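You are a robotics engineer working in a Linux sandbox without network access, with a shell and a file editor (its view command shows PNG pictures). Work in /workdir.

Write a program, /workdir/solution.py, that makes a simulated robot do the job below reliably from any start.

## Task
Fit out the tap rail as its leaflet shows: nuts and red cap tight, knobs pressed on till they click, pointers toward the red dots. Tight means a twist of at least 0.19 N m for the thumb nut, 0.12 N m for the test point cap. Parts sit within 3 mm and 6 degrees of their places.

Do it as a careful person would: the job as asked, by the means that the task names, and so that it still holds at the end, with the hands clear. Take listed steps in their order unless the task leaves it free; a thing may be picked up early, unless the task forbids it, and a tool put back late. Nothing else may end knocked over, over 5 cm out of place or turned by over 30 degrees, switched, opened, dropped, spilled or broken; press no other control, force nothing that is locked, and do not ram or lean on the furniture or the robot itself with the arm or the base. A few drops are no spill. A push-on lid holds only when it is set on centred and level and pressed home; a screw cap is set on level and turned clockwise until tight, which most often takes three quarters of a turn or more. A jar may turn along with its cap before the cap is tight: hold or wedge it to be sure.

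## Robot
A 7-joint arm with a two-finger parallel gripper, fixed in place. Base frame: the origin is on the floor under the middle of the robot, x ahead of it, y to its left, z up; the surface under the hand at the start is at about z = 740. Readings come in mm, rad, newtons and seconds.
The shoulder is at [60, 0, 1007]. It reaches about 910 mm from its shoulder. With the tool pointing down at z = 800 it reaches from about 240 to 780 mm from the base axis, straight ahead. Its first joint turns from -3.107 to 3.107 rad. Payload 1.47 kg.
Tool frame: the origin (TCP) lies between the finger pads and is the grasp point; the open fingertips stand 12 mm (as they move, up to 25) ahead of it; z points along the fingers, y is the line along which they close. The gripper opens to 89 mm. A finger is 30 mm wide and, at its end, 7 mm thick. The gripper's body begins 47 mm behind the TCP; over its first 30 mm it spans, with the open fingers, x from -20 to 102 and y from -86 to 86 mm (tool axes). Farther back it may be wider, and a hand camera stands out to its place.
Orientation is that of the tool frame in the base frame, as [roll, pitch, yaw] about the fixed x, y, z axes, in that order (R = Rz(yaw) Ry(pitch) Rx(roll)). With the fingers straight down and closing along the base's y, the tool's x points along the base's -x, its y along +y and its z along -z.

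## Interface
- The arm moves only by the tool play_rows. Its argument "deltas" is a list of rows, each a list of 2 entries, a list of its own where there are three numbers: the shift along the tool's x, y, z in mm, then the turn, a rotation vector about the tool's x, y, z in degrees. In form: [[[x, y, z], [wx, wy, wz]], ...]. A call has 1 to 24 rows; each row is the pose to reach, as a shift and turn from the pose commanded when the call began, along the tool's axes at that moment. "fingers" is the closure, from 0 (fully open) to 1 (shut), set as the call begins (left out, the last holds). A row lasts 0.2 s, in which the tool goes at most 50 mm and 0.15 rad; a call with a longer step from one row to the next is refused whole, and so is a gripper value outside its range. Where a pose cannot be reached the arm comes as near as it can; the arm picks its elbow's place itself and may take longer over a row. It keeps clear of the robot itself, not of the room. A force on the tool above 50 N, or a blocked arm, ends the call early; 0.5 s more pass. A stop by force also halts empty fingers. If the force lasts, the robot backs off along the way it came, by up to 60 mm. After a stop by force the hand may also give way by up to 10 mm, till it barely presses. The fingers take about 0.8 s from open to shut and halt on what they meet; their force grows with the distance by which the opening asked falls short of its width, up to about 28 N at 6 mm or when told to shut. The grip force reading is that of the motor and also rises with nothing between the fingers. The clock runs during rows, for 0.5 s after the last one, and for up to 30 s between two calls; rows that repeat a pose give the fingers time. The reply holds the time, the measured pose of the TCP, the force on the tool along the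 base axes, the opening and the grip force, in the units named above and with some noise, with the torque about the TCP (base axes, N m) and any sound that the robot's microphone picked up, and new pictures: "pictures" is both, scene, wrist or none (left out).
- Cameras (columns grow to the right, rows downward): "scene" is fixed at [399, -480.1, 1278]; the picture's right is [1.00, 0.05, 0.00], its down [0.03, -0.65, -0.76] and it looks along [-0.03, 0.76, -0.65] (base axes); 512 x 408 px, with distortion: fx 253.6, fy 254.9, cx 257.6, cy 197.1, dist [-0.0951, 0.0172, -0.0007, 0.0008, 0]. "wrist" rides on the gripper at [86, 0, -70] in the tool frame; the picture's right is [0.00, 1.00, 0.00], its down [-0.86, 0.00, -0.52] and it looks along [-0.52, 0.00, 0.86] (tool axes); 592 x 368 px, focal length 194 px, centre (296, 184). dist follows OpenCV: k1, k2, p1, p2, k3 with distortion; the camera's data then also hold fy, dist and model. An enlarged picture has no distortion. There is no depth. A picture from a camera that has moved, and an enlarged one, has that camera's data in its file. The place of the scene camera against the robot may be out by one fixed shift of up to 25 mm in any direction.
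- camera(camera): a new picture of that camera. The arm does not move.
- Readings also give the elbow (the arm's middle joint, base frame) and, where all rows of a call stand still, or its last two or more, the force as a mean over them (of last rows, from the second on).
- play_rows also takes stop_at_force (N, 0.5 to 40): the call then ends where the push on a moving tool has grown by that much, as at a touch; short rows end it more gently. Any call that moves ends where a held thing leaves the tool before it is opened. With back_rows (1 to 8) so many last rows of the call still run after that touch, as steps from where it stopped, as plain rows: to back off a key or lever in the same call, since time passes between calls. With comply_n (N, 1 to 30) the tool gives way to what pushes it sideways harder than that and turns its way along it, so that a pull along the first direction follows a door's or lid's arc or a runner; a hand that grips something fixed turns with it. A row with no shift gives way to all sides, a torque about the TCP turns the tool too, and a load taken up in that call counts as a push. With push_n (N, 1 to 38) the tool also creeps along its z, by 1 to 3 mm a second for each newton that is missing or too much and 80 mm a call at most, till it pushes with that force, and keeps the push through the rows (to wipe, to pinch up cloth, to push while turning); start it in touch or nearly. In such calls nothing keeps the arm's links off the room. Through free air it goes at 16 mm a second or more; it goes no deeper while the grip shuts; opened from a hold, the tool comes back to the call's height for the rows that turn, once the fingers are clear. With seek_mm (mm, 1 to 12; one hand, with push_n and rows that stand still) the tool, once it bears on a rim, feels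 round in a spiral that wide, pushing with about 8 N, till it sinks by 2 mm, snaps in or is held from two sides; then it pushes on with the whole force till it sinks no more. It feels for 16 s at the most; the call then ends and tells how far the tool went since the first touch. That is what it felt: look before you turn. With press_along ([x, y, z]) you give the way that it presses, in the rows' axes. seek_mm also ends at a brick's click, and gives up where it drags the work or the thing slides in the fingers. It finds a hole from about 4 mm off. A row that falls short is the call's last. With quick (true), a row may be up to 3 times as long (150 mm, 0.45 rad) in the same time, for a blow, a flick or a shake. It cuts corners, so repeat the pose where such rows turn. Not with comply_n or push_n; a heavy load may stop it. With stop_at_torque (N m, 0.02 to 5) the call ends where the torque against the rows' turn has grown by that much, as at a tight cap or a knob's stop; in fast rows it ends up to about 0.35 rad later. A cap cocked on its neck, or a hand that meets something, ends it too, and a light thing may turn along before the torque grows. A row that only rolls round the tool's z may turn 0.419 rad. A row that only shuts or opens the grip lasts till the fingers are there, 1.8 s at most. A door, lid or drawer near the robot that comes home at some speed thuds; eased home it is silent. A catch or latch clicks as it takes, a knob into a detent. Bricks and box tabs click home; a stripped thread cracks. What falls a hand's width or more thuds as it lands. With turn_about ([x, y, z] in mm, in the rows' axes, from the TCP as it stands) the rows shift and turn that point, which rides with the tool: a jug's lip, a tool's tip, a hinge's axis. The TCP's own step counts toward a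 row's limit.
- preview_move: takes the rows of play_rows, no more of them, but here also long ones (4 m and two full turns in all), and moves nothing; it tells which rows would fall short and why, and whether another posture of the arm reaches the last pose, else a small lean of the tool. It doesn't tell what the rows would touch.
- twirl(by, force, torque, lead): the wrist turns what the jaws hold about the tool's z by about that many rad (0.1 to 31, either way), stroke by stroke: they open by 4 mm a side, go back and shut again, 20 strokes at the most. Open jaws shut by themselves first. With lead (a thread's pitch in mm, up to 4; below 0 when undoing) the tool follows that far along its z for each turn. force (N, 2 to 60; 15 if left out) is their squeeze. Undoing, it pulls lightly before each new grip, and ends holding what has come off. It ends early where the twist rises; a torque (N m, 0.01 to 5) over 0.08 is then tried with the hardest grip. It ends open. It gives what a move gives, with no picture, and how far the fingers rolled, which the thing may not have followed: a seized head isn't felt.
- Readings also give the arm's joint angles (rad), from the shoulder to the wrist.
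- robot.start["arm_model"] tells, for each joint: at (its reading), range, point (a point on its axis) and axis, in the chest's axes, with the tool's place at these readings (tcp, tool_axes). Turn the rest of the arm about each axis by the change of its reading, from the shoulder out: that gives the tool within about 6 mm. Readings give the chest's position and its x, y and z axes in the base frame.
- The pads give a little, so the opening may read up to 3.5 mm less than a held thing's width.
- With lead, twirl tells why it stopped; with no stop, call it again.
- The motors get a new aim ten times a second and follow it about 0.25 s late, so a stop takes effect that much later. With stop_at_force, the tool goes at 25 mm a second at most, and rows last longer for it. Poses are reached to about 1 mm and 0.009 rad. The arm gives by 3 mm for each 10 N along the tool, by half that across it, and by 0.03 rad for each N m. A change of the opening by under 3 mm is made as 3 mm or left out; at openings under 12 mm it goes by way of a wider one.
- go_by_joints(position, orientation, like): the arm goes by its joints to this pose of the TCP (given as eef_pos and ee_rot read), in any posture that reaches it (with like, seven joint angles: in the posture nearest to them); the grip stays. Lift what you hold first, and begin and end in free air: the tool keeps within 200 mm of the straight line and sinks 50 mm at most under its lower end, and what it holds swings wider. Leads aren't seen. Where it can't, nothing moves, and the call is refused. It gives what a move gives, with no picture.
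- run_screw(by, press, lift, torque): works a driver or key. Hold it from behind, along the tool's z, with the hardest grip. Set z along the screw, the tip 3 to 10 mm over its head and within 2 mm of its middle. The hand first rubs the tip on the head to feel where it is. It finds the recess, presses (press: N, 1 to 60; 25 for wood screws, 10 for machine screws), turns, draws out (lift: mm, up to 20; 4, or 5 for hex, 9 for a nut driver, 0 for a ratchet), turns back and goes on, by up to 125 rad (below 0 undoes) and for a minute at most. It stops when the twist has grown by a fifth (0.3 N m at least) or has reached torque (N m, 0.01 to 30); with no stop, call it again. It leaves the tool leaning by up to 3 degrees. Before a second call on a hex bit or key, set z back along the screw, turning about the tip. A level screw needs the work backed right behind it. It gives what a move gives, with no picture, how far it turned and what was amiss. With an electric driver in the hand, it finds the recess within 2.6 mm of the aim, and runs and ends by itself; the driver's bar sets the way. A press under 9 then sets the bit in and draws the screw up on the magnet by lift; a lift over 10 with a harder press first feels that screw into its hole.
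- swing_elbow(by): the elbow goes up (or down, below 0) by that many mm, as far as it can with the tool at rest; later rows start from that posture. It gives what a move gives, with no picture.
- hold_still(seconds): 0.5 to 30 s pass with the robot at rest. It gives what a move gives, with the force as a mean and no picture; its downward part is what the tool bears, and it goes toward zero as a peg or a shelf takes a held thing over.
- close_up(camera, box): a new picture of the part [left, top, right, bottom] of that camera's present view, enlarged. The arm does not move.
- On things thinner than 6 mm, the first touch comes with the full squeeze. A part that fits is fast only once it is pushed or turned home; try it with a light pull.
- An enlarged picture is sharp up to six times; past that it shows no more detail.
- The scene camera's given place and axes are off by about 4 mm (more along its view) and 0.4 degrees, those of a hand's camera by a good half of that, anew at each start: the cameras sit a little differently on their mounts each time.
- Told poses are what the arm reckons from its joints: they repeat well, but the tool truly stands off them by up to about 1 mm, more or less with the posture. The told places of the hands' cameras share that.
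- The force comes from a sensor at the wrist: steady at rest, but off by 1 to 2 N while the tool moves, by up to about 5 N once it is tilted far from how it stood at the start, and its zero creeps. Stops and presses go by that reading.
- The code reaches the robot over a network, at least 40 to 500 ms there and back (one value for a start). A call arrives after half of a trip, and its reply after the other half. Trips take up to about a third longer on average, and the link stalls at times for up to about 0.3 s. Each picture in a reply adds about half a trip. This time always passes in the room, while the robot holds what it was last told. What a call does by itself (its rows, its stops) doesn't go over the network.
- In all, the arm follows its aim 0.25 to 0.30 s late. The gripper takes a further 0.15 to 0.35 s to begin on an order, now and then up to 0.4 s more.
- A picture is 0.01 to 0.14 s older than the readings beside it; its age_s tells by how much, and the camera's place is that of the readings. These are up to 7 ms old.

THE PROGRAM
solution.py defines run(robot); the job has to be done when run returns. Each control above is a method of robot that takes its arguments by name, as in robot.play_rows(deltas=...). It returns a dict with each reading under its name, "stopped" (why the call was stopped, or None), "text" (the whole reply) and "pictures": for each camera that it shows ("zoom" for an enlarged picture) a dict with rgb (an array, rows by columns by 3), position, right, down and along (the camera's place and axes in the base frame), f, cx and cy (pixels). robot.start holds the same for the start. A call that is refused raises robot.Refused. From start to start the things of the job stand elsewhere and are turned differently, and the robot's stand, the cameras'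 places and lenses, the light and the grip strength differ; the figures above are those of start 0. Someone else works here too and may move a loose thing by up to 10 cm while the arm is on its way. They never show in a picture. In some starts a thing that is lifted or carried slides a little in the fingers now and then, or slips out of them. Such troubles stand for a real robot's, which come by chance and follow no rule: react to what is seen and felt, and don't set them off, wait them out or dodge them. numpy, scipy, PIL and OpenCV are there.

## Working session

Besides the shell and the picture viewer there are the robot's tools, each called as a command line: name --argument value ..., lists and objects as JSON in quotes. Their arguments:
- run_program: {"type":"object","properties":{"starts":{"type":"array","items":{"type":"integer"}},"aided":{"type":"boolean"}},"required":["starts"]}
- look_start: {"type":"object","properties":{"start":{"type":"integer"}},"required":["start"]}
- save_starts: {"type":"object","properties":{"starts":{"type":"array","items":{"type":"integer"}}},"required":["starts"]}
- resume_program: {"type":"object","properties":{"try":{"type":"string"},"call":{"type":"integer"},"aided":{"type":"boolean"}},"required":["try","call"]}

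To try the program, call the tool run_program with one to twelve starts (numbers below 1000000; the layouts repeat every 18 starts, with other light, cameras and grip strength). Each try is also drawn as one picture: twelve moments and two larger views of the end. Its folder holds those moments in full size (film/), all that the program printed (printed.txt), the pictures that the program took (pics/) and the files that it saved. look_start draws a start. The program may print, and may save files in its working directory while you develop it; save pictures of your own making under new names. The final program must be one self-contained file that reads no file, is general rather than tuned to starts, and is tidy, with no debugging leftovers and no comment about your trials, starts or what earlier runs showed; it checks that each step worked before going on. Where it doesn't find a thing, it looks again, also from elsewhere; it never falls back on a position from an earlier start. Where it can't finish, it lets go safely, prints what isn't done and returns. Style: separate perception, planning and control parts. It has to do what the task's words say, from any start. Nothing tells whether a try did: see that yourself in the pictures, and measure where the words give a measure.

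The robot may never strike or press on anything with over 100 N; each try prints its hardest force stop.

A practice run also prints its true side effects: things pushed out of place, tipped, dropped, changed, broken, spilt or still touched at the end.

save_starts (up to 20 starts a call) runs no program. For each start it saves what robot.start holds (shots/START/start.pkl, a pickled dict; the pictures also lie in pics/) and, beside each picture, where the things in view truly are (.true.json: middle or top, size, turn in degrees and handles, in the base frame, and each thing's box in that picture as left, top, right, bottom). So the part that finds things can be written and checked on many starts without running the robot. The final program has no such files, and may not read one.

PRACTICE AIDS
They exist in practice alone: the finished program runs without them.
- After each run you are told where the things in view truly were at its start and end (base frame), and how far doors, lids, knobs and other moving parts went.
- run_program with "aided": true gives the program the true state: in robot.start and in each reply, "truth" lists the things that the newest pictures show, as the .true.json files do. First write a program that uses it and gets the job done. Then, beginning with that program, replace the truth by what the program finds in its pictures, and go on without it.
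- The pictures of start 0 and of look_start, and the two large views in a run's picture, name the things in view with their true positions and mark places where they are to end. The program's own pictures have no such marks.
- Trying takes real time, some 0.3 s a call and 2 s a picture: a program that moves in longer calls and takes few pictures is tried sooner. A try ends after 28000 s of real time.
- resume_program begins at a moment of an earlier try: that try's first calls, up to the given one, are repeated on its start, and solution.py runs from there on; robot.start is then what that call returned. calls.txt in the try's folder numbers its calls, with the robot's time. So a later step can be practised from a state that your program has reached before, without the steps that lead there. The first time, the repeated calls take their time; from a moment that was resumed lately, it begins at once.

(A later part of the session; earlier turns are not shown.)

```bash
cd /workdir; cat src/00_head.py src/10_solids.py src/12_things.py
```

```text
"""Fits out the tap rail as its leaflet shows.

Order: red cap, three seals, three taps, three spark switches, the control
panel, two thumb nuts, three bezels, three knobs.

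The file has five parts: geometry, the shapes of the things, perception,
planning and control.  Lengths are in mm, angles in rad, forces in N.
"""
from copy import copy
from dataclasses import dataclass
from functools import cached_property
from itertools import chain

import cv2
import numpy as np
from scipy.optimize import least_squares
from scipy.spatial import cKDTree
from scipy.spatial.transform import Rotation

# =============================================================================
# Geometry
# =============================================================================

UP = np.array([0.0, 0.0, 1.0])
DEG = np.pi / 180


def unit(v):
    return v / np.maximum(np.linalg.norm(v, axis=-1, keepdims=True), 1e-9)


def wrap(angle, period=2 * np.pi):
    return (angle + period / 2) % period - period / 2


def turn(rotvec):
    return cv2.Rodrigues(np.array(rotvec, float))[0]


def rotvec_of(matrix):
    return Rotation.from_matrix(matrix).as_rotvec()


def heading(angle):
    return np.array([np.cos(angle), np.sin(angle), 0.0])


class Pose:
    """A rigid placement: origin p, axes in the columns of R."""

    def __init__(self, p=(0, 0, 0), R=None):
        self.p = np.array(p, float)
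        self.R = np.eye(3) if R is None else np.array(R, float)

    @staticmethod
    def upright(p, yaw=0.0):
        return Pose(p, turn(UP * yaw))

    def __matmul__(self, other):
        return Pose(self.p + self.R @ other.p, self.R @ other.R)

    def inverse(self):
        return Pose(-self.R.T @ self.p, self.R.T)

    def to_world(self, points):
        return np.asarray(points, float) @ self.R.T + self.p

    def to_local(self, points):
        return (np.asarray(points, float) - self.p) @ self.R

    def shifted(self, shift):
        return Pose(self.p + shift, self.R)

    def raised(self, height):
        return self.shifted(UP * height)

    @property
    def yaw(self):
        return np.arctan2(self.R[1, 0], self.R[0, 0])

    @property
    def tilt(self):
        return np.arccos(np.clip(self.R[2, 2], -1, 1))


# =============================================================================
# Shapes
# =============================================================================


def polyline_samples(corners, step):
    """Points and tangents along an open polyline, leaving out its corners."""
    points, tangents = [], []
    for a, b in zip(corners[:-1], corners[1:]):
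        n = max(1, int(round(np.linalg.norm(b - a) / step)))
        points.append(a + np.outer((np.arange(n) + 0.5) / n, b - a))
        tangents.append(np.tile(unit(b - a), (n, 1)))
    return np.vstack(points), np.vstack(tangents)


def circle_samples(radius, z, step):
    n = max(12, int(2 * np.pi * radius / step))
    t = np.arange(n) * 2 * np.pi / n
    c, s = np.cos(t), np.sin(t)
    return np.c_[radius * c, radius * s, np.full(n, z)], np.c_[-s, c, np.zeros(n)]


def joined(samples):
    return tuple(np.vstack(x) for x in zip(*samples))


class Lathe:
    """A turned solid.  outer and bore list (radius, z) with z rising."""

    def __init__(self, outer, bore=None, at=Pose(), smooth=()):
        self.outer, self.at = np.array(outer, float), at
        self.bore = None if bore is None else np.array(bore, float)
        rims = [rim for i, rim in enumerate(outer) if i not in smooth] + list(bore or [])
        self.rims = [rim for rim in rims if rim[0] > 0]

    def edges(self, eye, step):
        found = [circle_samples(r, z, step) for r, z in self.rims]
        distance, bearing = np.hypot(*eye[:2]), np.arctan2(eye[1], eye[0])
        for (r0, z0), (r1, z1) in zip(self.outer[:-1], self.outer[1:]):
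            if z1 - z0 < 2:
                continue
            grazing = (r0 + (r1 - r0) * (eye[2] - z0) / (z1 - z0)) / max(distance, 1e-6)
            for side in (-1, 1) if abs(grazing) < 1 else ():
                out = heading(bearing + side * np.arccos(grazing))
                found.append(polyline_samples([out * r0 + UP * z0, out * r1 + UP * z1], step))
        return joined(found)

    def holds(self, points, skin):
        r, z = np.hypot(points[..., 0], points[..., 1]), points[..., 2]
        inside = (z > self.outer[0, 1] + skin) & (z < self.outer[-1, 1] - skin)
        inside &= r < np.interp(z, self.outer[:, 1], self.outer[:, 0]) - skin
        if self.bore is not None:
            inside &= r > np.interp(z, self.bore[:, 1], self.bore[:, 0], -1, -1) + skin
        return inside


class Prism:
    """A convex outline (counter-clockwise) drawn out from z0 to z1."""

    def __init__(self, outline, z0, z1, at=Pose()):
        self.outline, self.z0, self.z1, self.at = np.array(outline, float), z0, z1, at
        sides = unit(np.roll(self.outline, -1, 0) - self.outline)
        self.normals = np.c_[sides[:, 1], -sides[:, 0]]
        self.offsets = (self.normals * self.outline).sum(1)

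    def edges(self, eye, step):
        ring = np.vstack([self.outline, self.outline[:1]])
        found = [polyline_samples(np.c_[ring, np.full(len(ring), z)], step) for z in (self.z0, self.z1)]
        if self.z1 - self.z0 > 2:
            found += [polyline_samples(np.array([[x, y, self.z0], [x, y, self.z1]]), step)
                      for x, y in self.outline]
        return joined(found)

    def holds(self, points, skin):
        inside = (points[..., 2] > self.z0 + skin) & (points[..., 2] < self.z1 - skin)
        return inside & (points[..., :2] @ self.normals.T < self.offsets - skin).all(-1)


class Mark:
    """A closed outline printed on a face: it shows, and hides nothing."""

    def __init__(self, outline, z, at=Pose()):
        ring = np.array(list(outline) + [outline[0]], float)
        self.ring, self.at = np.c_[ring, np.full(len(ring), z)], at

    def edges(self, eye, step):
        return polyline_samples(self.ring, step)

    def holds(self, points, skin):
        return np.zeros(points.shape[:-1], bool)


def rectangle(x0, x1, y0, y1):
    return [(x0, y0), (x1, y0), (x1, y1), (x0, y1)]


def polygon(radius, sides, phase=0.0, x=0.0, y=0.0):
    t = phase + np.arange(sides) * 2 * np.pi / sides
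    return list(zip(x + radius * np.cos(t), y + radius * np.sin(t)))


def box(x0, x1, y0, y1, z0, z1, at=Pose()):
    return Prism(rectangle(x0, x1, y0, y1), z0, z1, at)


class Shape:
    """A thing made of solids, each at its place in the thing's frame."""

    RAY_STEPS = np.r_[0.5, 1, 1.5, 2.2, 3:20:1.5, 20:90:3.0]

    def __init__(self, solids, step=1.2):
        self.solids, self.step = solids, step

    def holds(self, points, skin=0.0):
        inside = np.zeros(points.shape[:-1], bool)
        for solid in self.solids:
            inside |= solid.holds(solid.at.to_local(points), skin)
        return inside

    def hides(self, points, eye, skin=0.15):
        rays = points[:, None] + unit(eye - points)[:, None] * self.RAY_STEPS[:, None]
        return self.holds(rays, skin).any(1)

    def visible_edges(self, eye, coarseness=1.0):
        """Points on the edges that the eye sees, and their tangents."""
        found = []
        for solid in self.solids:
            points, tangents = solid.edges(solid.at.to_local(eye), self.step * coarseness)
            found.append((solid.at.to_world(points), tangents @ solid.at.R.T))
        points, tangents = joined(found)
        seen = ~self.hides(points, eye)
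        return points[seen], tangents[seen]

    def placed(self, pose):
        """The solids of this shape, moved to a pose."""
        solids = [copy(solid) for solid in self.solids]
        for solid in solids:
            solid.at = pose @ solid.at
        return solids

    @cached_property
    def summits(self):
        """Points that cover the shape's upper surface."""
        found = []
        for solid in self.solids:
            rims = solid.edges(1000 * UP, 2.0)[0]
            low, high = rims.min(0), rims.max(0)
            x, y = np.meshgrid(np.arange(low[0], high[0], 4.0), np.arange(low[1], high[1], 4.0))
            top = np.c_[x.ravel(), y.ravel(), np.full(x.size, high[2] - 0.1)]
            found.append(solid.at.to_world(np.vstack([rims, top[solid.holds(top, 0)]])))
        return np.vstack(found)


# The rail's frame: origin on the bench under the middle nipple, x toward the
# test point, y toward the forks.  A part's frame: origin in the middle of its
# foot, axes as the rail's once the part is fitted.

TAP_XS = (-70.0, 0.0, 70.0)
POST_XS = (-112.0, 122.0)
TEST_POINT_X = 178.0
BOARD = box(-175, 205, -35, 52.5, 0, 10)
TUBE = box(-160, 194, -11.5, 11.5, 10, 32)
ALONG_Y = turn([-np.pi / 2, 0, 0])


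def nipple(x):
    return [Lathe([(4.35, 32), (4.35, 49.6), (3.0, 51.3)], [(2.05, 51.3)], Pose([x, 0, 0]))]


def fork(x):
    return [box(x - 11, x + 11, 30, 36, 10, 52.5), box(x - 11, x - 5.3, 30, 36, 52.5, 66),
            box(x + 5.3, x + 11, 30, 36, 52.5, 66)]


def post(x):
    return [Prism(polygon(7.55, 6, np.pi / 6), 32, 77.7, Pose([x, 0, 0])),
            Lathe([(2.85, 77.7), (2.85, 91.4), (2.05, 92.2)], at=Pose([x, 0, 0]))]


def test_point(x):
    return [Prism(polygon(10.2, 6, np.pi / 6), 32, 41, Pose([x, 0, 0])),
            Lathe([(4.9, 41), (4.9, 49.2), (3.95, 50.2)], at=Pose([x, 0, 0]))]


RAIL = Shape([BOARD, TUBE, *test_point(TEST_POINT_X), *post(POST_XS[0]), *post(POST_XS[1]),
              *(solid for x in TAP_XS for solid in nipple(x) + fork(x))], step=2.5)

CAP = Shape([Lathe([(11.6, 0.1), (11.6, 14.4), (10.8, 15.2)], smooth=[1])], 0.8)
SEAL = Shape([Lathe([(9, 0.4), (9, 7.3), (8.4, 8)], [(4.85, 0), (4.85, 7.35), (5.5, 8)])], 0.7)
TAP_BODY = Shape([Lathe([(11.7, 0), (11.7, 12.3)]), box(-11.6, 11.6, -12.5, 12.5, 12.3, 25.5),
                  Lathe([(3.9, 25.5), (3.9, 70.9), (2.5, 72.3)])])
TAP = Shape([*TAP_BODY.solids,
             Prism(polygon(7, 6, np.pi / 6), 12.5, 22.6, Pose([0, 0, 18.1], ALONG_Y)),
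             Lathe([(4.35, 22.6), (4.35, 40.6)], [(2.2, 40.6)], Pose([0, 0, 18.1], ALONG_Y))])
SWITCH = Shape([box(-15.35, 15.35, -12.85, 12.85, 3.9, 12.85), Mark(polygon(4.65, 20), 12.85),
                box(-15.35, -13.4, -12.85, 12.85, 0, 3.9), box(13.4, 15.35, -12.85, 12.85, 0, 3.9)], 0.9)
RED_DOTS = np.array([(x, 23.35, 10.5) for x in TAP_XS])
PANEL_FACE = Shape([*(Mark(polygon(5.65, 36, 0, x), 10.5) for x in TAP_XS),
                    *(Mark(polygon(3.7, 24, 0, x), 10.5) for x in POST_XS),
                    *(Mark(polygon(3.0, 16, 0, x, y), z) for x, y, z in RED_DOTS)])
PANEL = Shape([box(-130, 140, -27, 27, 8, 10.5), box(-130, 140, -27, -25, 0, 8), box(-130, 140, 25, 27, 0, 8),
               *PANEL_FACE.solids], 4.0)
NUT = Shape([Lathe([(7.5, 0), (7.5, 5.4), (13, 5.41), (13, 13.35), (12.35, 14)],
                   [(3.3, 0), (3.3, 13.35), (3.95, 14)])], 0.8)
BEZEL = Shape([Lathe([(18.5, 0.8), (18.5, 6.8), (17.5, 8)], [(4.6, 0), (4.6, 6.8), (5.45, 8)])], 1.0)
KNOB = Shape([Lathe([(17, 0.2), (17, 24.1), (15.2, 25.3)], smooth=[2])], 1.0)


@dataclass(frozen=True, eq=False)
class Kind:
    """A sort of loose part."""

    name: str
    shape: Shape
    colour: str
    face: float           # height of the face by which it is found
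    radius: float         # of that face
    height: float
    period: float = 0.0   # the turn after which it looks the same; 0 if any turn will do
    turned: bool = True   # whether its outline is the same from all sides
    sure: float = 0.53    # the share of its edges that has to show


CAPS = Kind("red cap", CAP, "red", 15, 11.2, 15.2, sure=0.4)
SEALS = Kind("seal", SEAL, "green", 8, 8.8, 8, sure=0.45)
TAPS = Kind("tap", TAP, "brass", 22, 13, 72.3, 2 * np.pi, False, 0.3)
SWITCHES = Kind("spark switch", SWITCH, "blue", 12.85, 14, 12.85, np.pi, False, 0.45)
PANELS = Kind("control panel", PANEL, "grey", 10.5, 27, 10.5, 2 * np.pi, False)
NUTS = Kind("thumb nut", NUT, "grey", 14, 12.7, 14, sure=0.5)
BEZELS = Kind("bezel", BEZEL, "grey", 8, 18, 8, sure=0.5)
KNOBS = Kind("knob", KNOB, "grey", 24.5, 16.6, 26, 2 * np.pi, sure=0.5)
KINDS = (CAPS, SEALS, TAPS, SWITCHES, PANELS, NUTS, BEZELS, KNOBS)

# The twist (N m) that makes a threaded part tight.
TIGHT = {CAPS: 0.12, NUTS: 0.19}


@dataclass(frozen=True, eq=False)
class Seat:
    """Where a part belongs on the rail."""

    kind: Kind
    x: float
    z: float       # of the part's foot when it is home
    entry: float   # of the part's foot when it meets its pin
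    pin: Shape     # what it goes on to

    @property
    def pose(self):
        return Pose([self.x, 0, self.z])

    @property
    def depth(self):
        return self.entry - self.z

    @property
    def name(self):
        return f"{self.kind.name} at x = {self.x:.0f} on the rail"


SPINDLE_TOP = 113.7


def spindles(*xs):
    return Shape([Lathe([(3.9, SPINDLE_TOP - 22), (3.9, SPINDLE_TOP - 1.4), (2.5, SPINDLE_TOP)], at=Pose([x, 0, 0]))
                  for x in xs], 0.6)


# In the leaflet's order.
SEATS = [Seat(CAPS, TEST_POINT_X, 41.4, 50.2, Shape(test_point(TEST_POINT_X), 0.6)),
         *(Seat(SEALS, x, 33.2, 51.3, Shape(nipple(x), 0.6)) for x in TAP_XS),
         *(Seat(TAPS, x, 41.4, 51.3, Shape(nipple(x), 0.6)) for x in TAP_XS),
         *(Seat(SWITCHES, x, 63.3, SPINDLE_TOP - 3.9, spindles(x)) for x in TAP_XS),
         Seat(PANELS, 0, 70.9, SPINDLE_TOP - 8, spindles(*TAP_XS)),
         *(Seat(NUTS, x, 81.3, 92.2, Shape(post(x)[1:], 0.5)) for x in POST_XS),
         *(Seat(BEZELS, x, 81.5, SPINDLE_TOP, spindles(x)) for x in TAP_XS),
         *(Seat(KNOBS, x, 93.7, SPINDLE_TOP, spindles(x)) for x in TAP_XS)]
```

```bash
cd /workdir; cat src/20_view.py src/24_rail.py
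```

```text
# =============================================================================
# Perception
# =============================================================================


def told_pose(picture):
    axes = np.c_[picture["right"], picture["down"], picture["along"]]
    return Pose(picture["position"], Rotation.from_matrix(axes).as_matrix())


class View:
    """A picture with the pose of its camera (x right, y down, z along the view).

    screens lists the shapes, with their poses, that stand in front of what is looked for.
    """

    def __init__(self, picture, camera=None, tool=None):
        self.rgb = np.asarray(picture["rgb"])
        self.camera, self.tool = camera or told_pose(picture), tool
        self.f = picture["f"]
        self.centre = np.array([picture["cx"], picture["cy"]]) - 0.5
        self.size = np.array(self.rgb.shape[1::-1])
        self.screens = []

    def project(self, points):
        local = self.camera.to_local(points)
        return self.centre + self.f * local[..., :2] / np.maximum(local[..., 2:], 1.0)

    def shows(self, pixels, border=3):
        return ((pixels > border) & (pixels < self.size - 1 - border)).all(-1)

    def on_level(self, pixels, z):
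        """Where the rays through these pixels meet the level z."""
        flat = (np.asarray(pixels, float) - self.centre) / self.f
        rays = np.concatenate([flat, np.ones(flat.shape[:-1] + (1,))], -1) @ self.camera.R.T
        return self.camera.p + rays * (z - self.camera.p[2]) / np.minimum(rays[..., 2:], -1e-3)

    def colours(self, points):
        return sample(self.smooth, self.project(points))

    @cached_property
    def smooth(self):
        return cv2.GaussianBlur(self.rgb.astype(np.float32), (0, 0), 1.2)

    @cached_property
    def edges(self):
        return EdgeMap(self.rgb)


def sample(image, pixels):
    """Bilinear samples of an image at pixels of any shape."""
    shape = pixels.shape[:-1]
    flat = pixels.reshape(-1, 2).astype(np.float32)
    padded = np.resize(flat, (-(-len(flat) // 1024) * 1024, 2)).reshape(-1, 1024, 2)
    values = cv2.remap(image, padded, None, cv2.INTER_LINEAR, borderMode=cv2.BORDER_REPLICATE)
    return values.reshape((-1,) + image.shape[2:])[:len(flat)].reshape(shape + image.shape[2:])


class EdgeMap:
    """Colour gradients of a picture, in units of its grain."""

    BINS = 12
    CLEAR = 4.0

    def __init__(self, rgb):
        image = cv2.GaussianBlur(np.sqrt(rgb.astype(np.float32) + 6), (0, 0), 1.1)
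        self.gx = cv2.Sobel(image, cv2.CV_32F, 1, 0)
        self.gy = cv2.Sobel(image, cv2.CV_32F, 0, 1)
        grain = np.percentile(np.sqrt((self.gx ** 2 + self.gy ** 2).sum(2)), 40) + 0.1
        self.gx /= grain
        self.gy /= grain
        self._maps = {}

    def strength(self, across, along):
        """0 to 1: how clearly a gradient marks an edge that runs the expected way."""
        clear = np.maximum(across - 2 * along, 0)
        return clear / (clear + self.CLEAR ** 2)

    def crossings(self, pixels, normals, reach, keep=5):
        """The edges met along each normal: their offsets in pixels and their strengths."""
        offsets = np.arange(-reach - 1, reach + 1.1, 0.5)
        tangents = np.c_[-normals[:, 1], normals[:, 0]]
        line = pixels[:, None] + normals[:, None] * offsets[:, None]
        strip = line[:, :, None] + tangents[:, None, None] * np.array([-2.0, 0, 2])[:, None]
        gx, gy = sample(self.gx, strip).mean(2), sample(self.gy, strip).mean(2)
        nx, ny = normals[:, 0, None, None], normals[:, 1, None, None]
        across = ((gx * nx + gy * ny) ** 2).sum(2)
        along = ((gy * nx - gx * ny) ** 2).sum(2)
        before, here, after = across[:, :-2], across[:, 1:-1], across[:, 2:]
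        weight = self.strength(here, along[:, 1:-1]) * ((here > before) & (here >= after))
        where = offsets[1:-1] + 0.25 * (after - before) / np.maximum(2 * here - before - after, 1e-6)
        best = np.argsort(-weight, 1)[:, :keep]
        return np.take_along_axis(where, best, 1), np.take_along_axis(weight, best, 1)

    def by_direction(self, blur):
        """One map of nearby edge strength for each direction of the normal."""
        if blur not in self._maps:
            maps = []
            disc = cv2.getStructuringElement(cv2.MORPH_ELLIPSE, (2 * blur - 1, 2 * blur - 1))
            for angle in np.arange(self.BINS) * np.pi / self.BINS:
                c, s = np.float32(np.cos(angle)), np.float32(np.sin(angle))
                plain = self.strength(((self.gx * c + self.gy * s) ** 2).sum(2),
                                      ((self.gy * c - self.gx * s) ** 2).sum(2))
                maps.append(cv2.GaussianBlur(cv2.dilate(plain, disc), (0, 0), 0.7 * blur))
            self._maps[blur] = np.pad(np.array(maps), ((0, 0), (1, 1), (1, 1)))
        return self._maps[blur]


def outline_in(view, shape, pose, coarseness=1.0):
    """A shape's visible edge points (in its frame), their pixels and the normals there."""
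    points, tangents = shape.visible_edges(pose.to_local(view.camera.p), coarseness)
    world = pose.to_world(points)
    pixels = view.project(world)
    along = unit(view.project(pose.to_world(points + 0.1 * tangents)) - pixels)
    keep = view.shows(pixels)
    for screen, place in view.screens:
        keep &= ~screen.hides(place.to_local(world), place.to_local(view.camera.p), -0.5)
    return points[keep], pixels[keep], np.c_[-along[:, 1], along[:, 0]][keep]


def search(view, shape, poses, shifts):
    """Tries each pose with each shift.  Returns (score, pose) of each pose's best shift, best first."""
    spacing = np.sort(np.linalg.norm(shifts - shifts[len(shifts) // 2], axis=1))[min(1, len(shifts) - 1)]
    scale = view.f / np.linalg.norm(poses[0].p - view.camera.p)
    maps = view.edges.by_direction(int(np.clip(round(0.5 * spacing * scale), 1, 6)))
    results = []
    for pose in poses:
        points, _, normals = outline_in(view, shape, pose, 1.5)
        if len(points) < 12:
            continue
        bins = np.round(np.arctan2(normals[:, 1], normals[:, 0]) / np.pi * EdgeMap.BINS).astype(int)
        pixels = view.project(pose.to_world(points) + shifts[:, None])
        u, v = np.moveaxis(np.clip(np.round(pixels).astype(int) + 1, 0, view.size + 1), -1, 0)
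        scores = maps[bins % EdgeMap.BINS, v, u].mean(1)
        results.append((scores.max(), pose.shifted(shifts[scores.argmax()])))
    return sorted(results, key=lambda result: -result[0])


def grid(first, second, reach, step):
    """Shifts that fill a square spanned by two directions."""
    n = int(np.ceil(reach / step))
    a, b = np.meshgrid(*[np.arange(-n, n + 1) * step] * 2)
    return np.outer(a.ravel(), first) + np.outer(b.ravel(), second)


def refine(views, shape, pose, slack, axes=np.eye(3), prior=None, blur=3.0):
    """Pulls a shape's edges onto those in the views.  Returns (share of edges matched, pose).

    slack gives the spread about prior for three shifts (mm) and three turns (rad) along axes.
    """
    prior = prior or pose
    slack = np.maximum(slack, 1e-5)
    matched = 0.0
    for widths in (np.geomspace(blur, 1.5, 5), np.geomspace(1.5, 0.9, 5)):
        data = []
        for view in views:
            points, pixels, normals = outline_in(view, shape, pose)
            if len(points):
                data.append((view, points, pixels, normals,
                             *view.edges.crossings(pixels, normals, np.ceil(2.5 * widths[0]))))
        if not data:
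            return 0.0, pose
        for width in widths:
            off_prior = np.r_[axes.T @ (pose.p - prior.p), axes.T @ rotvec_of(pose.R @ prior.R.T)]
            stiffness, pull, hits = np.diag(slack ** -2.0), -off_prior / slack ** 2, []
            for view, points, pixels, normals, offsets, strengths in data:
                world = pose.to_world(points)
                now = view.project(world)
                gaps = offsets - ((now - pixels) * normals).sum(1)[:, None]
                near = strengths * np.exp(-0.5 * (gaps / width) ** 2)
                share = near / (near.sum(1, keepdims=True) + 0.25)
                nudges = [np.broadcast_to(a, world.shape) for a in axes.T]
                nudges += [np.cross(a, world - pose.p) for a in axes.T]
                jacobian = np.stack([((view.project(world + 1e-3 * n) - now) * normals).sum(1)
                                     for n in nudges], 1) / 1e-3
                trust = 0.15 / width ** 2
                stiffness = stiffness + trust * jacobian.T @ (jacobian * share.sum(1)[:, None])
                pull = pull + trust * jacobian.T @ (share * gaps).sum(1)
                hits.append((strengths * np.exp(-0.5 * (gaps / 1.5) ** 2)).max(1))
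            step = np.linalg.solve(stiffness, pull)
            pose = Pose(pose.p + axes @ step[:3], turn(axes @ step[3:]) @ pose.R)
            matched = np.concatenate(hits).mean()
    return matched, pose


class Plan:
    """A square grid of cells over the bench, in the axes of a pose."""

    def __init__(self, frame, xs, ys, cell):
        self.frame, self.cell = frame, cell
        x, y = np.meshgrid(np.arange(*xs, cell), np.arange(*ys, cell))
        self.points = frame.to_world(np.stack([x, y, np.zeros_like(x)], -1))

    @staticmethod
    def under(view, frame, cell):
        """The grid over the piece of bench that a view shows."""
        middle = frame.to_local(view.on_level(view.size / 2, frame.p[2]))
        corners = frame.to_local(view.on_level(view.size * np.array([(0, 0), (1, 0), (0, 1), (1, 1)]), frame.p[2]))
        low, high = np.maximum(corners.min(0), middle - 380), np.minimum(corners.max(0), middle + 380)
        return Plan(frame, (low[0], high[0]), (low[1], high[1]), cell)

    def picture(self, view, height=0.0):
        """The view as it falls on the level at this height, and where it covers the grid."""
        points = self.points + UP * height
        pixels = view.project(points)
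        covered = view.shows(pixels) & (view.camera.to_local(points)[..., 2] > 10)
        fine = self.cell * view.f / abs(view.camera.p[2] - points[0, 0, 2])
        smooth = cv2.GaussianBlur(view.rgb.astype(np.float32), (0, 0), max(0.6, 0.35 * fine))
        return sample(smooth, pixels), covered


def tints(rgb):
    """Log brightness, redness (red over green) and yellowness (green over blue)."""
    red, green, blue = np.moveaxis(np.log(rgb + 4.0), -1, 0)
    return (red + green + blue) / 3, red - green, green - blue


def guess_rails(view, bench_z, count=3):
    """Likely poses of the rail: long dark boards with bare wood on both sides."""
    plan = Plan(Pose([0, 0, bench_z]), (-950, 950), (-950, 950), 6.0)
    rgb, covered = plan.picture(view, 10)
    light, red, yellow = tints(rgb)
    wood = ((red > 0.18) & (red < 0.5) & (yellow > 0.3) & (yellow < 0.85) & covered).astype(np.float32)
    around = cv2.blur(light * wood, (41, 41)) / (cv2.blur(wood, (41, 41)) + 1e-3)
    dark = np.clip((around - light) / 0.4, 0, 1) * covered
    u, v = np.meshgrid(*[np.arange(-36, 37) * plan.cell] * 2)
    found = []
    for yaw in np.arange(0, 180, 4) * DEG:
        along, across = u * np.cos(yaw) + v * np.sin(yaw), v * np.cos(yaw) - u * np.sin(yaw)

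        def mean(image, inside):
            return cv2.filter2D(image.astype(np.float32), -1, (inside / inside.sum()).astype(np.float32))

        long = abs(along) < 190
        score = mean(dark, long & (abs(across) < 44)) - mean(dark, (abs(along) < 215) & (abs(across) < 70)) * 0.8
        for side in (-1, 1):
            score *= np.maximum(mean(wood * (1 - dark), long & (abs(side * across - 62) < 14)), 0) ** 0.5
        best = np.unravel_index(score.argmax(), score.shape)
        found.append((score[best], plan.points[best], yaw))
    guesses = []
    for score, middle, yaw in sorted(found, key=lambda f: -f[0]):
        if len(guesses) < count and all(np.linalg.norm(middle - g.p) > 80 for g in guesses):
            guesses.append(Pose.upright(middle, yaw))
    return guesses


def fit_rail(view, guess):
    """The rail's pose from a view from above, given a rough guess of its middle.  Returns (score, pose)."""
    board_middle = np.append(BOARD.outline.mean(0), 0)
    poses = [Pose.upright(guess.p - turn(UP * yaw) @ board_middle, yaw)
             for flip in (0, np.pi) for yaw in guess.yaw + flip + np.arange(-8, 9, 2) * DEG]
    results = search(view, RAIL, poses, grid(heading(guess.yaw), heading(guess.yaw + np.pi / 2), 70, 4))
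    if not results:
        return 0.0, guess
    fits = [refine([view], RAIL, pose, np.array([8, 8, 3, 0, 0, 0.1]), blur=4) for _, pose in results[:3]]
    return max(fits, key=lambda fit: fit[0])


def calibrate(views, rail):
    """Finds how the camera sits off its assumed place, from the nipples seen from several sides.

    Returns the camera's error, the rail's pose and the misfit that is left (mm).
    """
    sightings = []
    for view in views:
        across = view.camera.R
        results = search(view, RAIL, [rail], grid(across[:, 0], across[:, 1], 12, 1.0))
        if not results:
            continue
        _, seen = refine([view], RAIL, results[0][1], np.array([2, 2, 3, 0.005, 0.005, 0.01]), across, blur=4)
        for x in TAP_XS:
            tip = np.array([x, 0, 51.3])
            if view.shows(view.project(seen.to_world(tip)), 25):
                score, pose = refine([view], Shape(nipple(x), 0.6), seen, np.array([1, 1, 0, 0, 0, 0]), across)
                if score > 0.35:
                    sightings.append((view, tip, view.project(pose.to_world(tip))))
    if len(sightings) < 8:
        return Pose(), rail, np.inf
    spread = np.array([2.5] * 3 + [0.005] * 3 + [10, 10, 10, 0.001, 0.001, 0.05])

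    def unpack(values):
        v = values * spread
        return Pose(v[:3], turn(v[3:6])), Pose(rail.p + v[6:9], turn(v[9:]) @ rail.R)

    def misfits(values):
        error, pose = unpack(values)
        gaps = []
        for view, tip, pixel in sightings:
            local = (view.camera @ error).to_local(pose.to_world(tip))
            gaps.append(local[:2] - (pixel - view.centre) / view.f * local[2])
        return np.r_[np.ravel(gaps) / 0.2, values]

    best = least_squares(misfits, np.zeros(12), loss="soft_l1", f_scale=1.5)
    error, pose = unpack(best.x)
    return error, Pose.upright(pose.p, pose.yaw), 0.2 * np.percentile(abs(best.fun[:-12]), 75)
```

```bash
cd /workdir; cat src/26_parts.py
```

```text
# Redness and yellowness of each colour, counted from those of the bench's wood.
COLOURS = {"wood": (0, 0), "brass": (0.04, 0.5), "blue": (-0.55, -0.8), "green": (-0.62, 0.03),
           "grey": (-0.21, -0.33), "red": (0.75, -0.27)}


def wood_tint(views):
    _, red, yellow = tints(np.vstack([view.rgb[::4, ::4].reshape(-1, 3) for view in views]).astype(np.float32))
    woody = (red > 0.12) & (red < 0.55) & (yellow > 0.22) & (yellow < 0.95)
    return np.array([np.median(red[woody]), np.median(yellow[woody])])


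def has_colour(rgb, colour, wood):
    _, red, yellow = tints(rgb)
    distances = [(red - wood[0] - r) ** 2 + (yellow - wood[1] - y) ** 2 for r, y in COLOURS.values()]
    return np.argmin(distances, 0) == list(COLOURS).index(colour)


def kernel_mean(image, inside):
    return cv2.filter2D(image.astype(np.float32), -1, (inside / inside.sum()).astype(np.float32),
                        borderType=cv2.BORDER_CONSTANT)


def peaks(score, spacing, least, most):
    """Cells of the highest local maxima."""
    top = cv2.dilate(score, np.ones((2 * spacing + 1,) * 2, np.uint8))
    cells = np.argwhere((score >= top) & (score > least))
    return sorted(map(tuple, cells), key=lambda cell: -score[cell])[:most]


@dataclass(eq=False)
class Part:
    kind: Kind
    pose: Pose
    score: float = 0.0


class PartFinder:
    """Finds loose parts that stand on the bench, round the rail with what is fitted to it."""

    def __init__(self, rail, assembly, wood):
        self.rail, self.assembly, self.wood = rail, assembly, wood

    def in_sight(self, point, view, border=0.0):
        """Whether a point shows, at least border mm inside the picture."""
        sight = point + np.outer(np.arange(0, 200, 2.0), unit(view.camera.p - point))
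        screens = view.screens + [(self.assembly, self.rail)]
        return (view.shows(view.project(point), border * view.f / np.linalg.norm(view.camera.p - point))
                and not any(shape.holds(place.to_local(sight), -2).any() for shape, place in screens))

    def off_board(self, points, margin=0.0):
        return ~BOARD.holds(self.rail.to_local(points) * [1, 1, 0] + 5 * UP, -margin)

    def spots(self, kind, view):
        """Places where something of the kind's colour and size stands."""
        plan = Plan.under(view, self.rail, 1.5)
        rgb, covered = plan.picture(view, kind.face)
        n = int(kind.radius / plan.cell) + 2
        u, v = np.meshgrid(*[np.arange(-n, n + 1) * plan.cell] * 2)
        share = kernel_mean(has_colour(rgb, kind.colour, self.wood) & covered, np.hypot(u, v) < kind.radius)
        rim = abs(np.hypot(u, v) - kind.radius) < 0.6 * plan.cell
        way = np.round(np.arctan2(v, u) / np.pi * EdgeMap.BINS).astype(int) % EdgeMap.BINS
        maps = EdgeMap(rgb).by_direction(1)[:, 1:-1, 1:-1] * covered
        votes = np.mean([kernel_mean(maps[i], rim & (way == i)) for i in np.unique(way[rim])], 0)
        score = share * (votes if kind.colour == "grey" else 0.3 + votes) * self.off_board(plan.points)
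        points = [plan.points[cell] for cell in peaks(score.astype(np.float32), n, 0.2, 14)]
        return [Pose(point, self.rail.R) for point in points
                if self.in_sight(point + kind.face * UP, view, 0.7 * kind.radius)][:8]

    def panel_spots(self, views):
        plan = Plan(self.rail, (-700, 700), (-550, 400), 4.0)
        grey = np.zeros(plan.points.shape[:2], np.float32)
        for view in views:
            rgb, covered = plan.picture(view, PANELS.face)
            grey = np.maximum(grey, has_colour(rgb, "grey", self.wood) & covered)
        u, v = np.meshgrid(*[np.arange(-42, 43) * plan.cell] * 2)
        yaws, scores = np.arange(0, 180, 3) * DEG, []
        for yaw in yaws:
            along, across = abs(u * np.cos(yaw) + v * np.sin(yaw)), abs(v * np.cos(yaw) - u * np.sin(yaw))
            inside = (along < 135) & (across < 27)
            scores.append(kernel_mean(grey, inside) - kernel_mean(grey, (along < 155) & (across < 45) & ~inside))
        best = np.max(scores, 0) * self.off_board(plan.points)
        return [Pose.upright(plan.points[cell], self.rail.yaw + yaws[np.argmax(scores, 0)[cell]])
                for cell in peaks(best.astype(np.float32), 15, 0.45, 2)]

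    def fit(self, kind, views, guess):
        """The part of this kind that fits best near a guess."""
        view = min(views, key=lambda v: np.linalg.norm(v.project(guess.p) / v.size - [0.5, 0.45]))
        reach, turns = {PANELS: (16, np.arange(-3, 3.1, 1.5)), TAPS: (8, np.arange(0, 360, 12)),
                        SWITCHES: (5, np.arange(0, 180, 12))}.get(kind, (5, [0]))
        poses = [Pose.upright(guess.p, guess.yaw + t * DEG) for t in turns]
        results = search(view, kind.shape, poses, grid(*self.rail.R.T[:2], reach, reach / 8))
        if kind is TAPS:
            results.sort(key=lambda result: -result[0] - 0.4 * self.outlet_shows(view, result[1]))
        slack = np.array([4, 4, 0.7, 0, 0, 0 if kind.turned else 0.2])
        fits = [refine(views, kind.shape, pose, slack) for _, pose in results[:2]]
        score, pose = max(fits, key=lambda fit: fit[0], default=(0.0, guess))
        if kind is PANELS:
            return self.read_panel(views, view, pose)
        if kind is KNOBS:
            yaw, contrast = pointer_of(view, pose)
            score, pose = score * (contrast > 0.45), Pose.upright(pose.p, yaw)
        return Part(kind, pose, score)

    def read_panel(self, views, view, rough):
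        """Settles the panel's place along its length by its holes, and its heading by its red dots."""
        poses = [Pose.upright(rough.p, rough.yaw + flip) for flip in (0, np.pi)]
        fits = search(view, PANEL_FACE, poses, np.outer(np.arange(-90, 90.1, 1.0), rough.R[:, 0]))
        if not fits:
            return Part(PANELS, rough)
        redness, _, pose = max((self.dots_show(view, pose), score, pose) for score, pose in fits)
        score, pose = refine(views, PANEL, pose, np.array([2, 2, 0.7, 0, 0, 0.05]))
        return Part(PANELS, pose, score * (redness > 0.25))

    @staticmethod
    def dots_show(view, pose):
        """How much redder the panel is at its dots than opposite them."""
        dots, blanks = pose.to_world(RED_DOTS), pose.to_world(RED_DOTS * [1, -1, 1])
        seen = view.shows(view.project(dots)) & view.shows(view.project(blanks))
        return (tints(view.colours(dots))[1] - tints(view.colours(blanks))[1])[seen].mean() if seen.any() else 0.0

    def outlet_shows(self, view, pose):
        """The share of a tap's outlet that is brass in the view; what the tap hides counts half."""
        points = np.array([(x, y, 20.0) for x in (-2, 2) for y in range(24, 40, 2)])
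        hidden = TAP_BODY.hides(points, pose.to_local(view.camera.p), -2.0)
        return np.where(hidden, 0.5, has_colour(view.colours(pose.to_world(points)), "brass", self.wood)).mean()

    def stands_free(self, part, view):
        """Whether bare bench or mat shows round most of a part."""
        ring = np.array([heading(a) for a in np.arange(36) * 10 * DEG]) * (part.kind.radius + 7)
        rgb = view.colours(part.pose.p + ring + part.kind.face * UP)
        light = tints(rgb)[0]
        even = abs(light - np.median(light)) < 0.08
        return (has_colour(rgb, "wood", self.wood) | has_colour(rgb, "grey", self.wood) & even).mean() > 0.55

    def find(self, kinds, views):
        """The parts of these kinds that the views show, surest first."""
        found = []
        for kind in kinds:
            if kind is PANELS:
                found += [self.fit(kind, views, spot) for spot in self.panel_spots(views)]
                continue
            for view in views:
                fits = [self.fit(kind, [view], spot) for spot in self.spots(kind, view)]
                found += [part for part in fits if self.stands_free(part, view)]
        parts = []
        for part in sorted(found, key=lambda part: -part.score - 0.25 * (part.kind is KNOBS)):
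            if part.score > part.kind.sure and not any(overlap(part, other) for other in parts):
                parts.append(part)
        return parts

    def update(self, parts, kinds, view):
        """A list of parts brought up to date with a close view."""
        found = self.find([kind for kind in kinds if kind is not PANELS], [view])
        for part in parts:
            if any(overlap(part, new) for new in found):
                continue
            if self.in_sight(part.pose.p + part.kind.face * UP, view, part.kind.radius + 5):
                part = self.fit(part.kind, [view], part.pose)
            if part.score > 0.8 * part.kind.sure:
                found.append(part)
        return found

    def clutter(self, views, parts):
        """Points on top of all that is neither bench, rail nor part, taken as higher the wider it is."""
        plan = Plan(self.rail, (-650, 600), (-500, 450), 5.0)
        bare = ~self.off_board(plan.points, 10)
        for view in views:
            rgb, covered = plan.picture(view)
            bare |= covered & has_colour(rgb, "wood", self.wood)
        for part in parts:
            bare |= footprint_distance(part, plan.points) < 5 + 0.6 * part.kind.face
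        taken = cv2.morphologyEx((~bare).astype(np.uint8), cv2.MORPH_OPEN, np.ones((3, 3), np.uint8))
        depth = cv2.distanceTransform(taken, cv2.DIST_L2, 3) * plan.cell
        keep = (depth > 0) & (depth < 130)
        return plan.points[keep] + np.outer(15 + 2 * depth[keep], UP)


def footprint_distance(part, points):
    """How far points lie beside a part."""
    local = part.pose.to_local(points)
    if part.kind is PANELS:
        local[..., 0] = np.maximum(abs(local[..., 0] - 5) - 115, 0)
    return np.hypot(local[..., 0], local[..., 1]) - part.kind.radius


def overlap(first, second):
    return min(footprint_distance(first, second.pose.p) - 0.7 * second.kind.radius,
               footprint_distance(second, first.pose.p) - 0.7 * first.kind.radius) < 0


def pointer_of(view, pose):
    """The heading of a knob's pointer, and how much lighter it is than the knob."""
    angles = np.arange(0, 360, 1.5) * DEG
    rays = np.array([heading(a) for a in angles])[:, None] * np.arange(4, 14)[:, None]
    light = np.sort(tints(view.colours(pose.p + KNOBS.height * UP + rays))[0], 1)[:, :7].mean(1)
    contrast = light - np.median(light)
    near = abs(wrap(angles - angles[contrast.argmax()])) < 25 * DEG
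    weight = np.maximum(contrast - 0.5 * contrast.max(), 0) * near
    return np.angle((weight * np.exp(1j * angles)).sum()) - np.pi / 2, contrast.max()


def pointer_turn(view, pose):
    """How far a knob's pointer is turned from the y axis of a pose that is nearly right."""
    along, across = np.arange(3, 13.1, 0.5), np.arange(-4.5, 4.6, 0.15)
    x, y = np.meshgrid(across, along)
    light = tints(view.colours(pose.to_world(np.stack([x, y, np.full_like(x, KNOBS.height)], -1))))[0]
    low, high = light.min(1, keepdims=True), light.max(1, keepdims=True)
    weight = np.clip((light - low) / (high - low + 1e-6) - 0.5, 0, 0.3)
    return -np.arctan(np.polyfit(along, weight @ across / (weight.sum(1) + 1e-6), 1)[0])


def sight_held(view, kind, expected):
    """The pose of the part between the fingers.  Returns (score, pose)."""
    wide = kind is PANELS
    slack = np.array([1.5, 1.5, 1.5 if wide else 0.15, 0.02 * wide, 0.02 * wide, 0 if kind.turned else 0.03])
    score, pose = refine([view], kind.shape, expected, slack, expected.R, blur=8)
    for _ in range(2 if kind is KNOBS else 0):
        pose = pose @ Pose.upright([0, 0, 0], pointer_turn(view, pose))
    return score, pose


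def sight_pin(views, assembly, pin, rail):
    """The rail's pose as it shows close to a pin; each finer fit counts only where it is clear."""
    for shape, slack, blur, least in ((assembly, [2, 2, 1], 8, 0.3), (pin, [1, 1, 0.7], 5, 0.4)):
        score, seen = refine(views, shape, rail, np.r_[slack, 0, 0, 0], blur=blur)
        if score > least and np.linalg.norm((seen.p - rail.p)[:2]) < 1.3 * slack[0]:
            rail = seen
    return rail


def sight_seated(view, seat, rail):
    """The pose of a part on its pin, in the rail's frame.  Returns (score, pose)."""
    kind = seat.kind
    results = search(view, kind.shape, [rail @ seat.pose], np.outer(np.arange(-4, seat.depth + 6, 0.4), UP))
    if not results:
        return 0.0, seat.pose
    score, pose = refine([view], kind.shape, results[0][1], np.array([0.2, 0.2, 2, 0, 0, 0 if kind.turned else 0.05]))
    if kind is KNOBS:
        pose = Pose.upright(pose.p, pointer_of(view, pose)[0])
        pose = pose @ Pose.upright([0, 0, 0], pointer_turn(view, pose))
    return score, rail.inverse() @ pose
```

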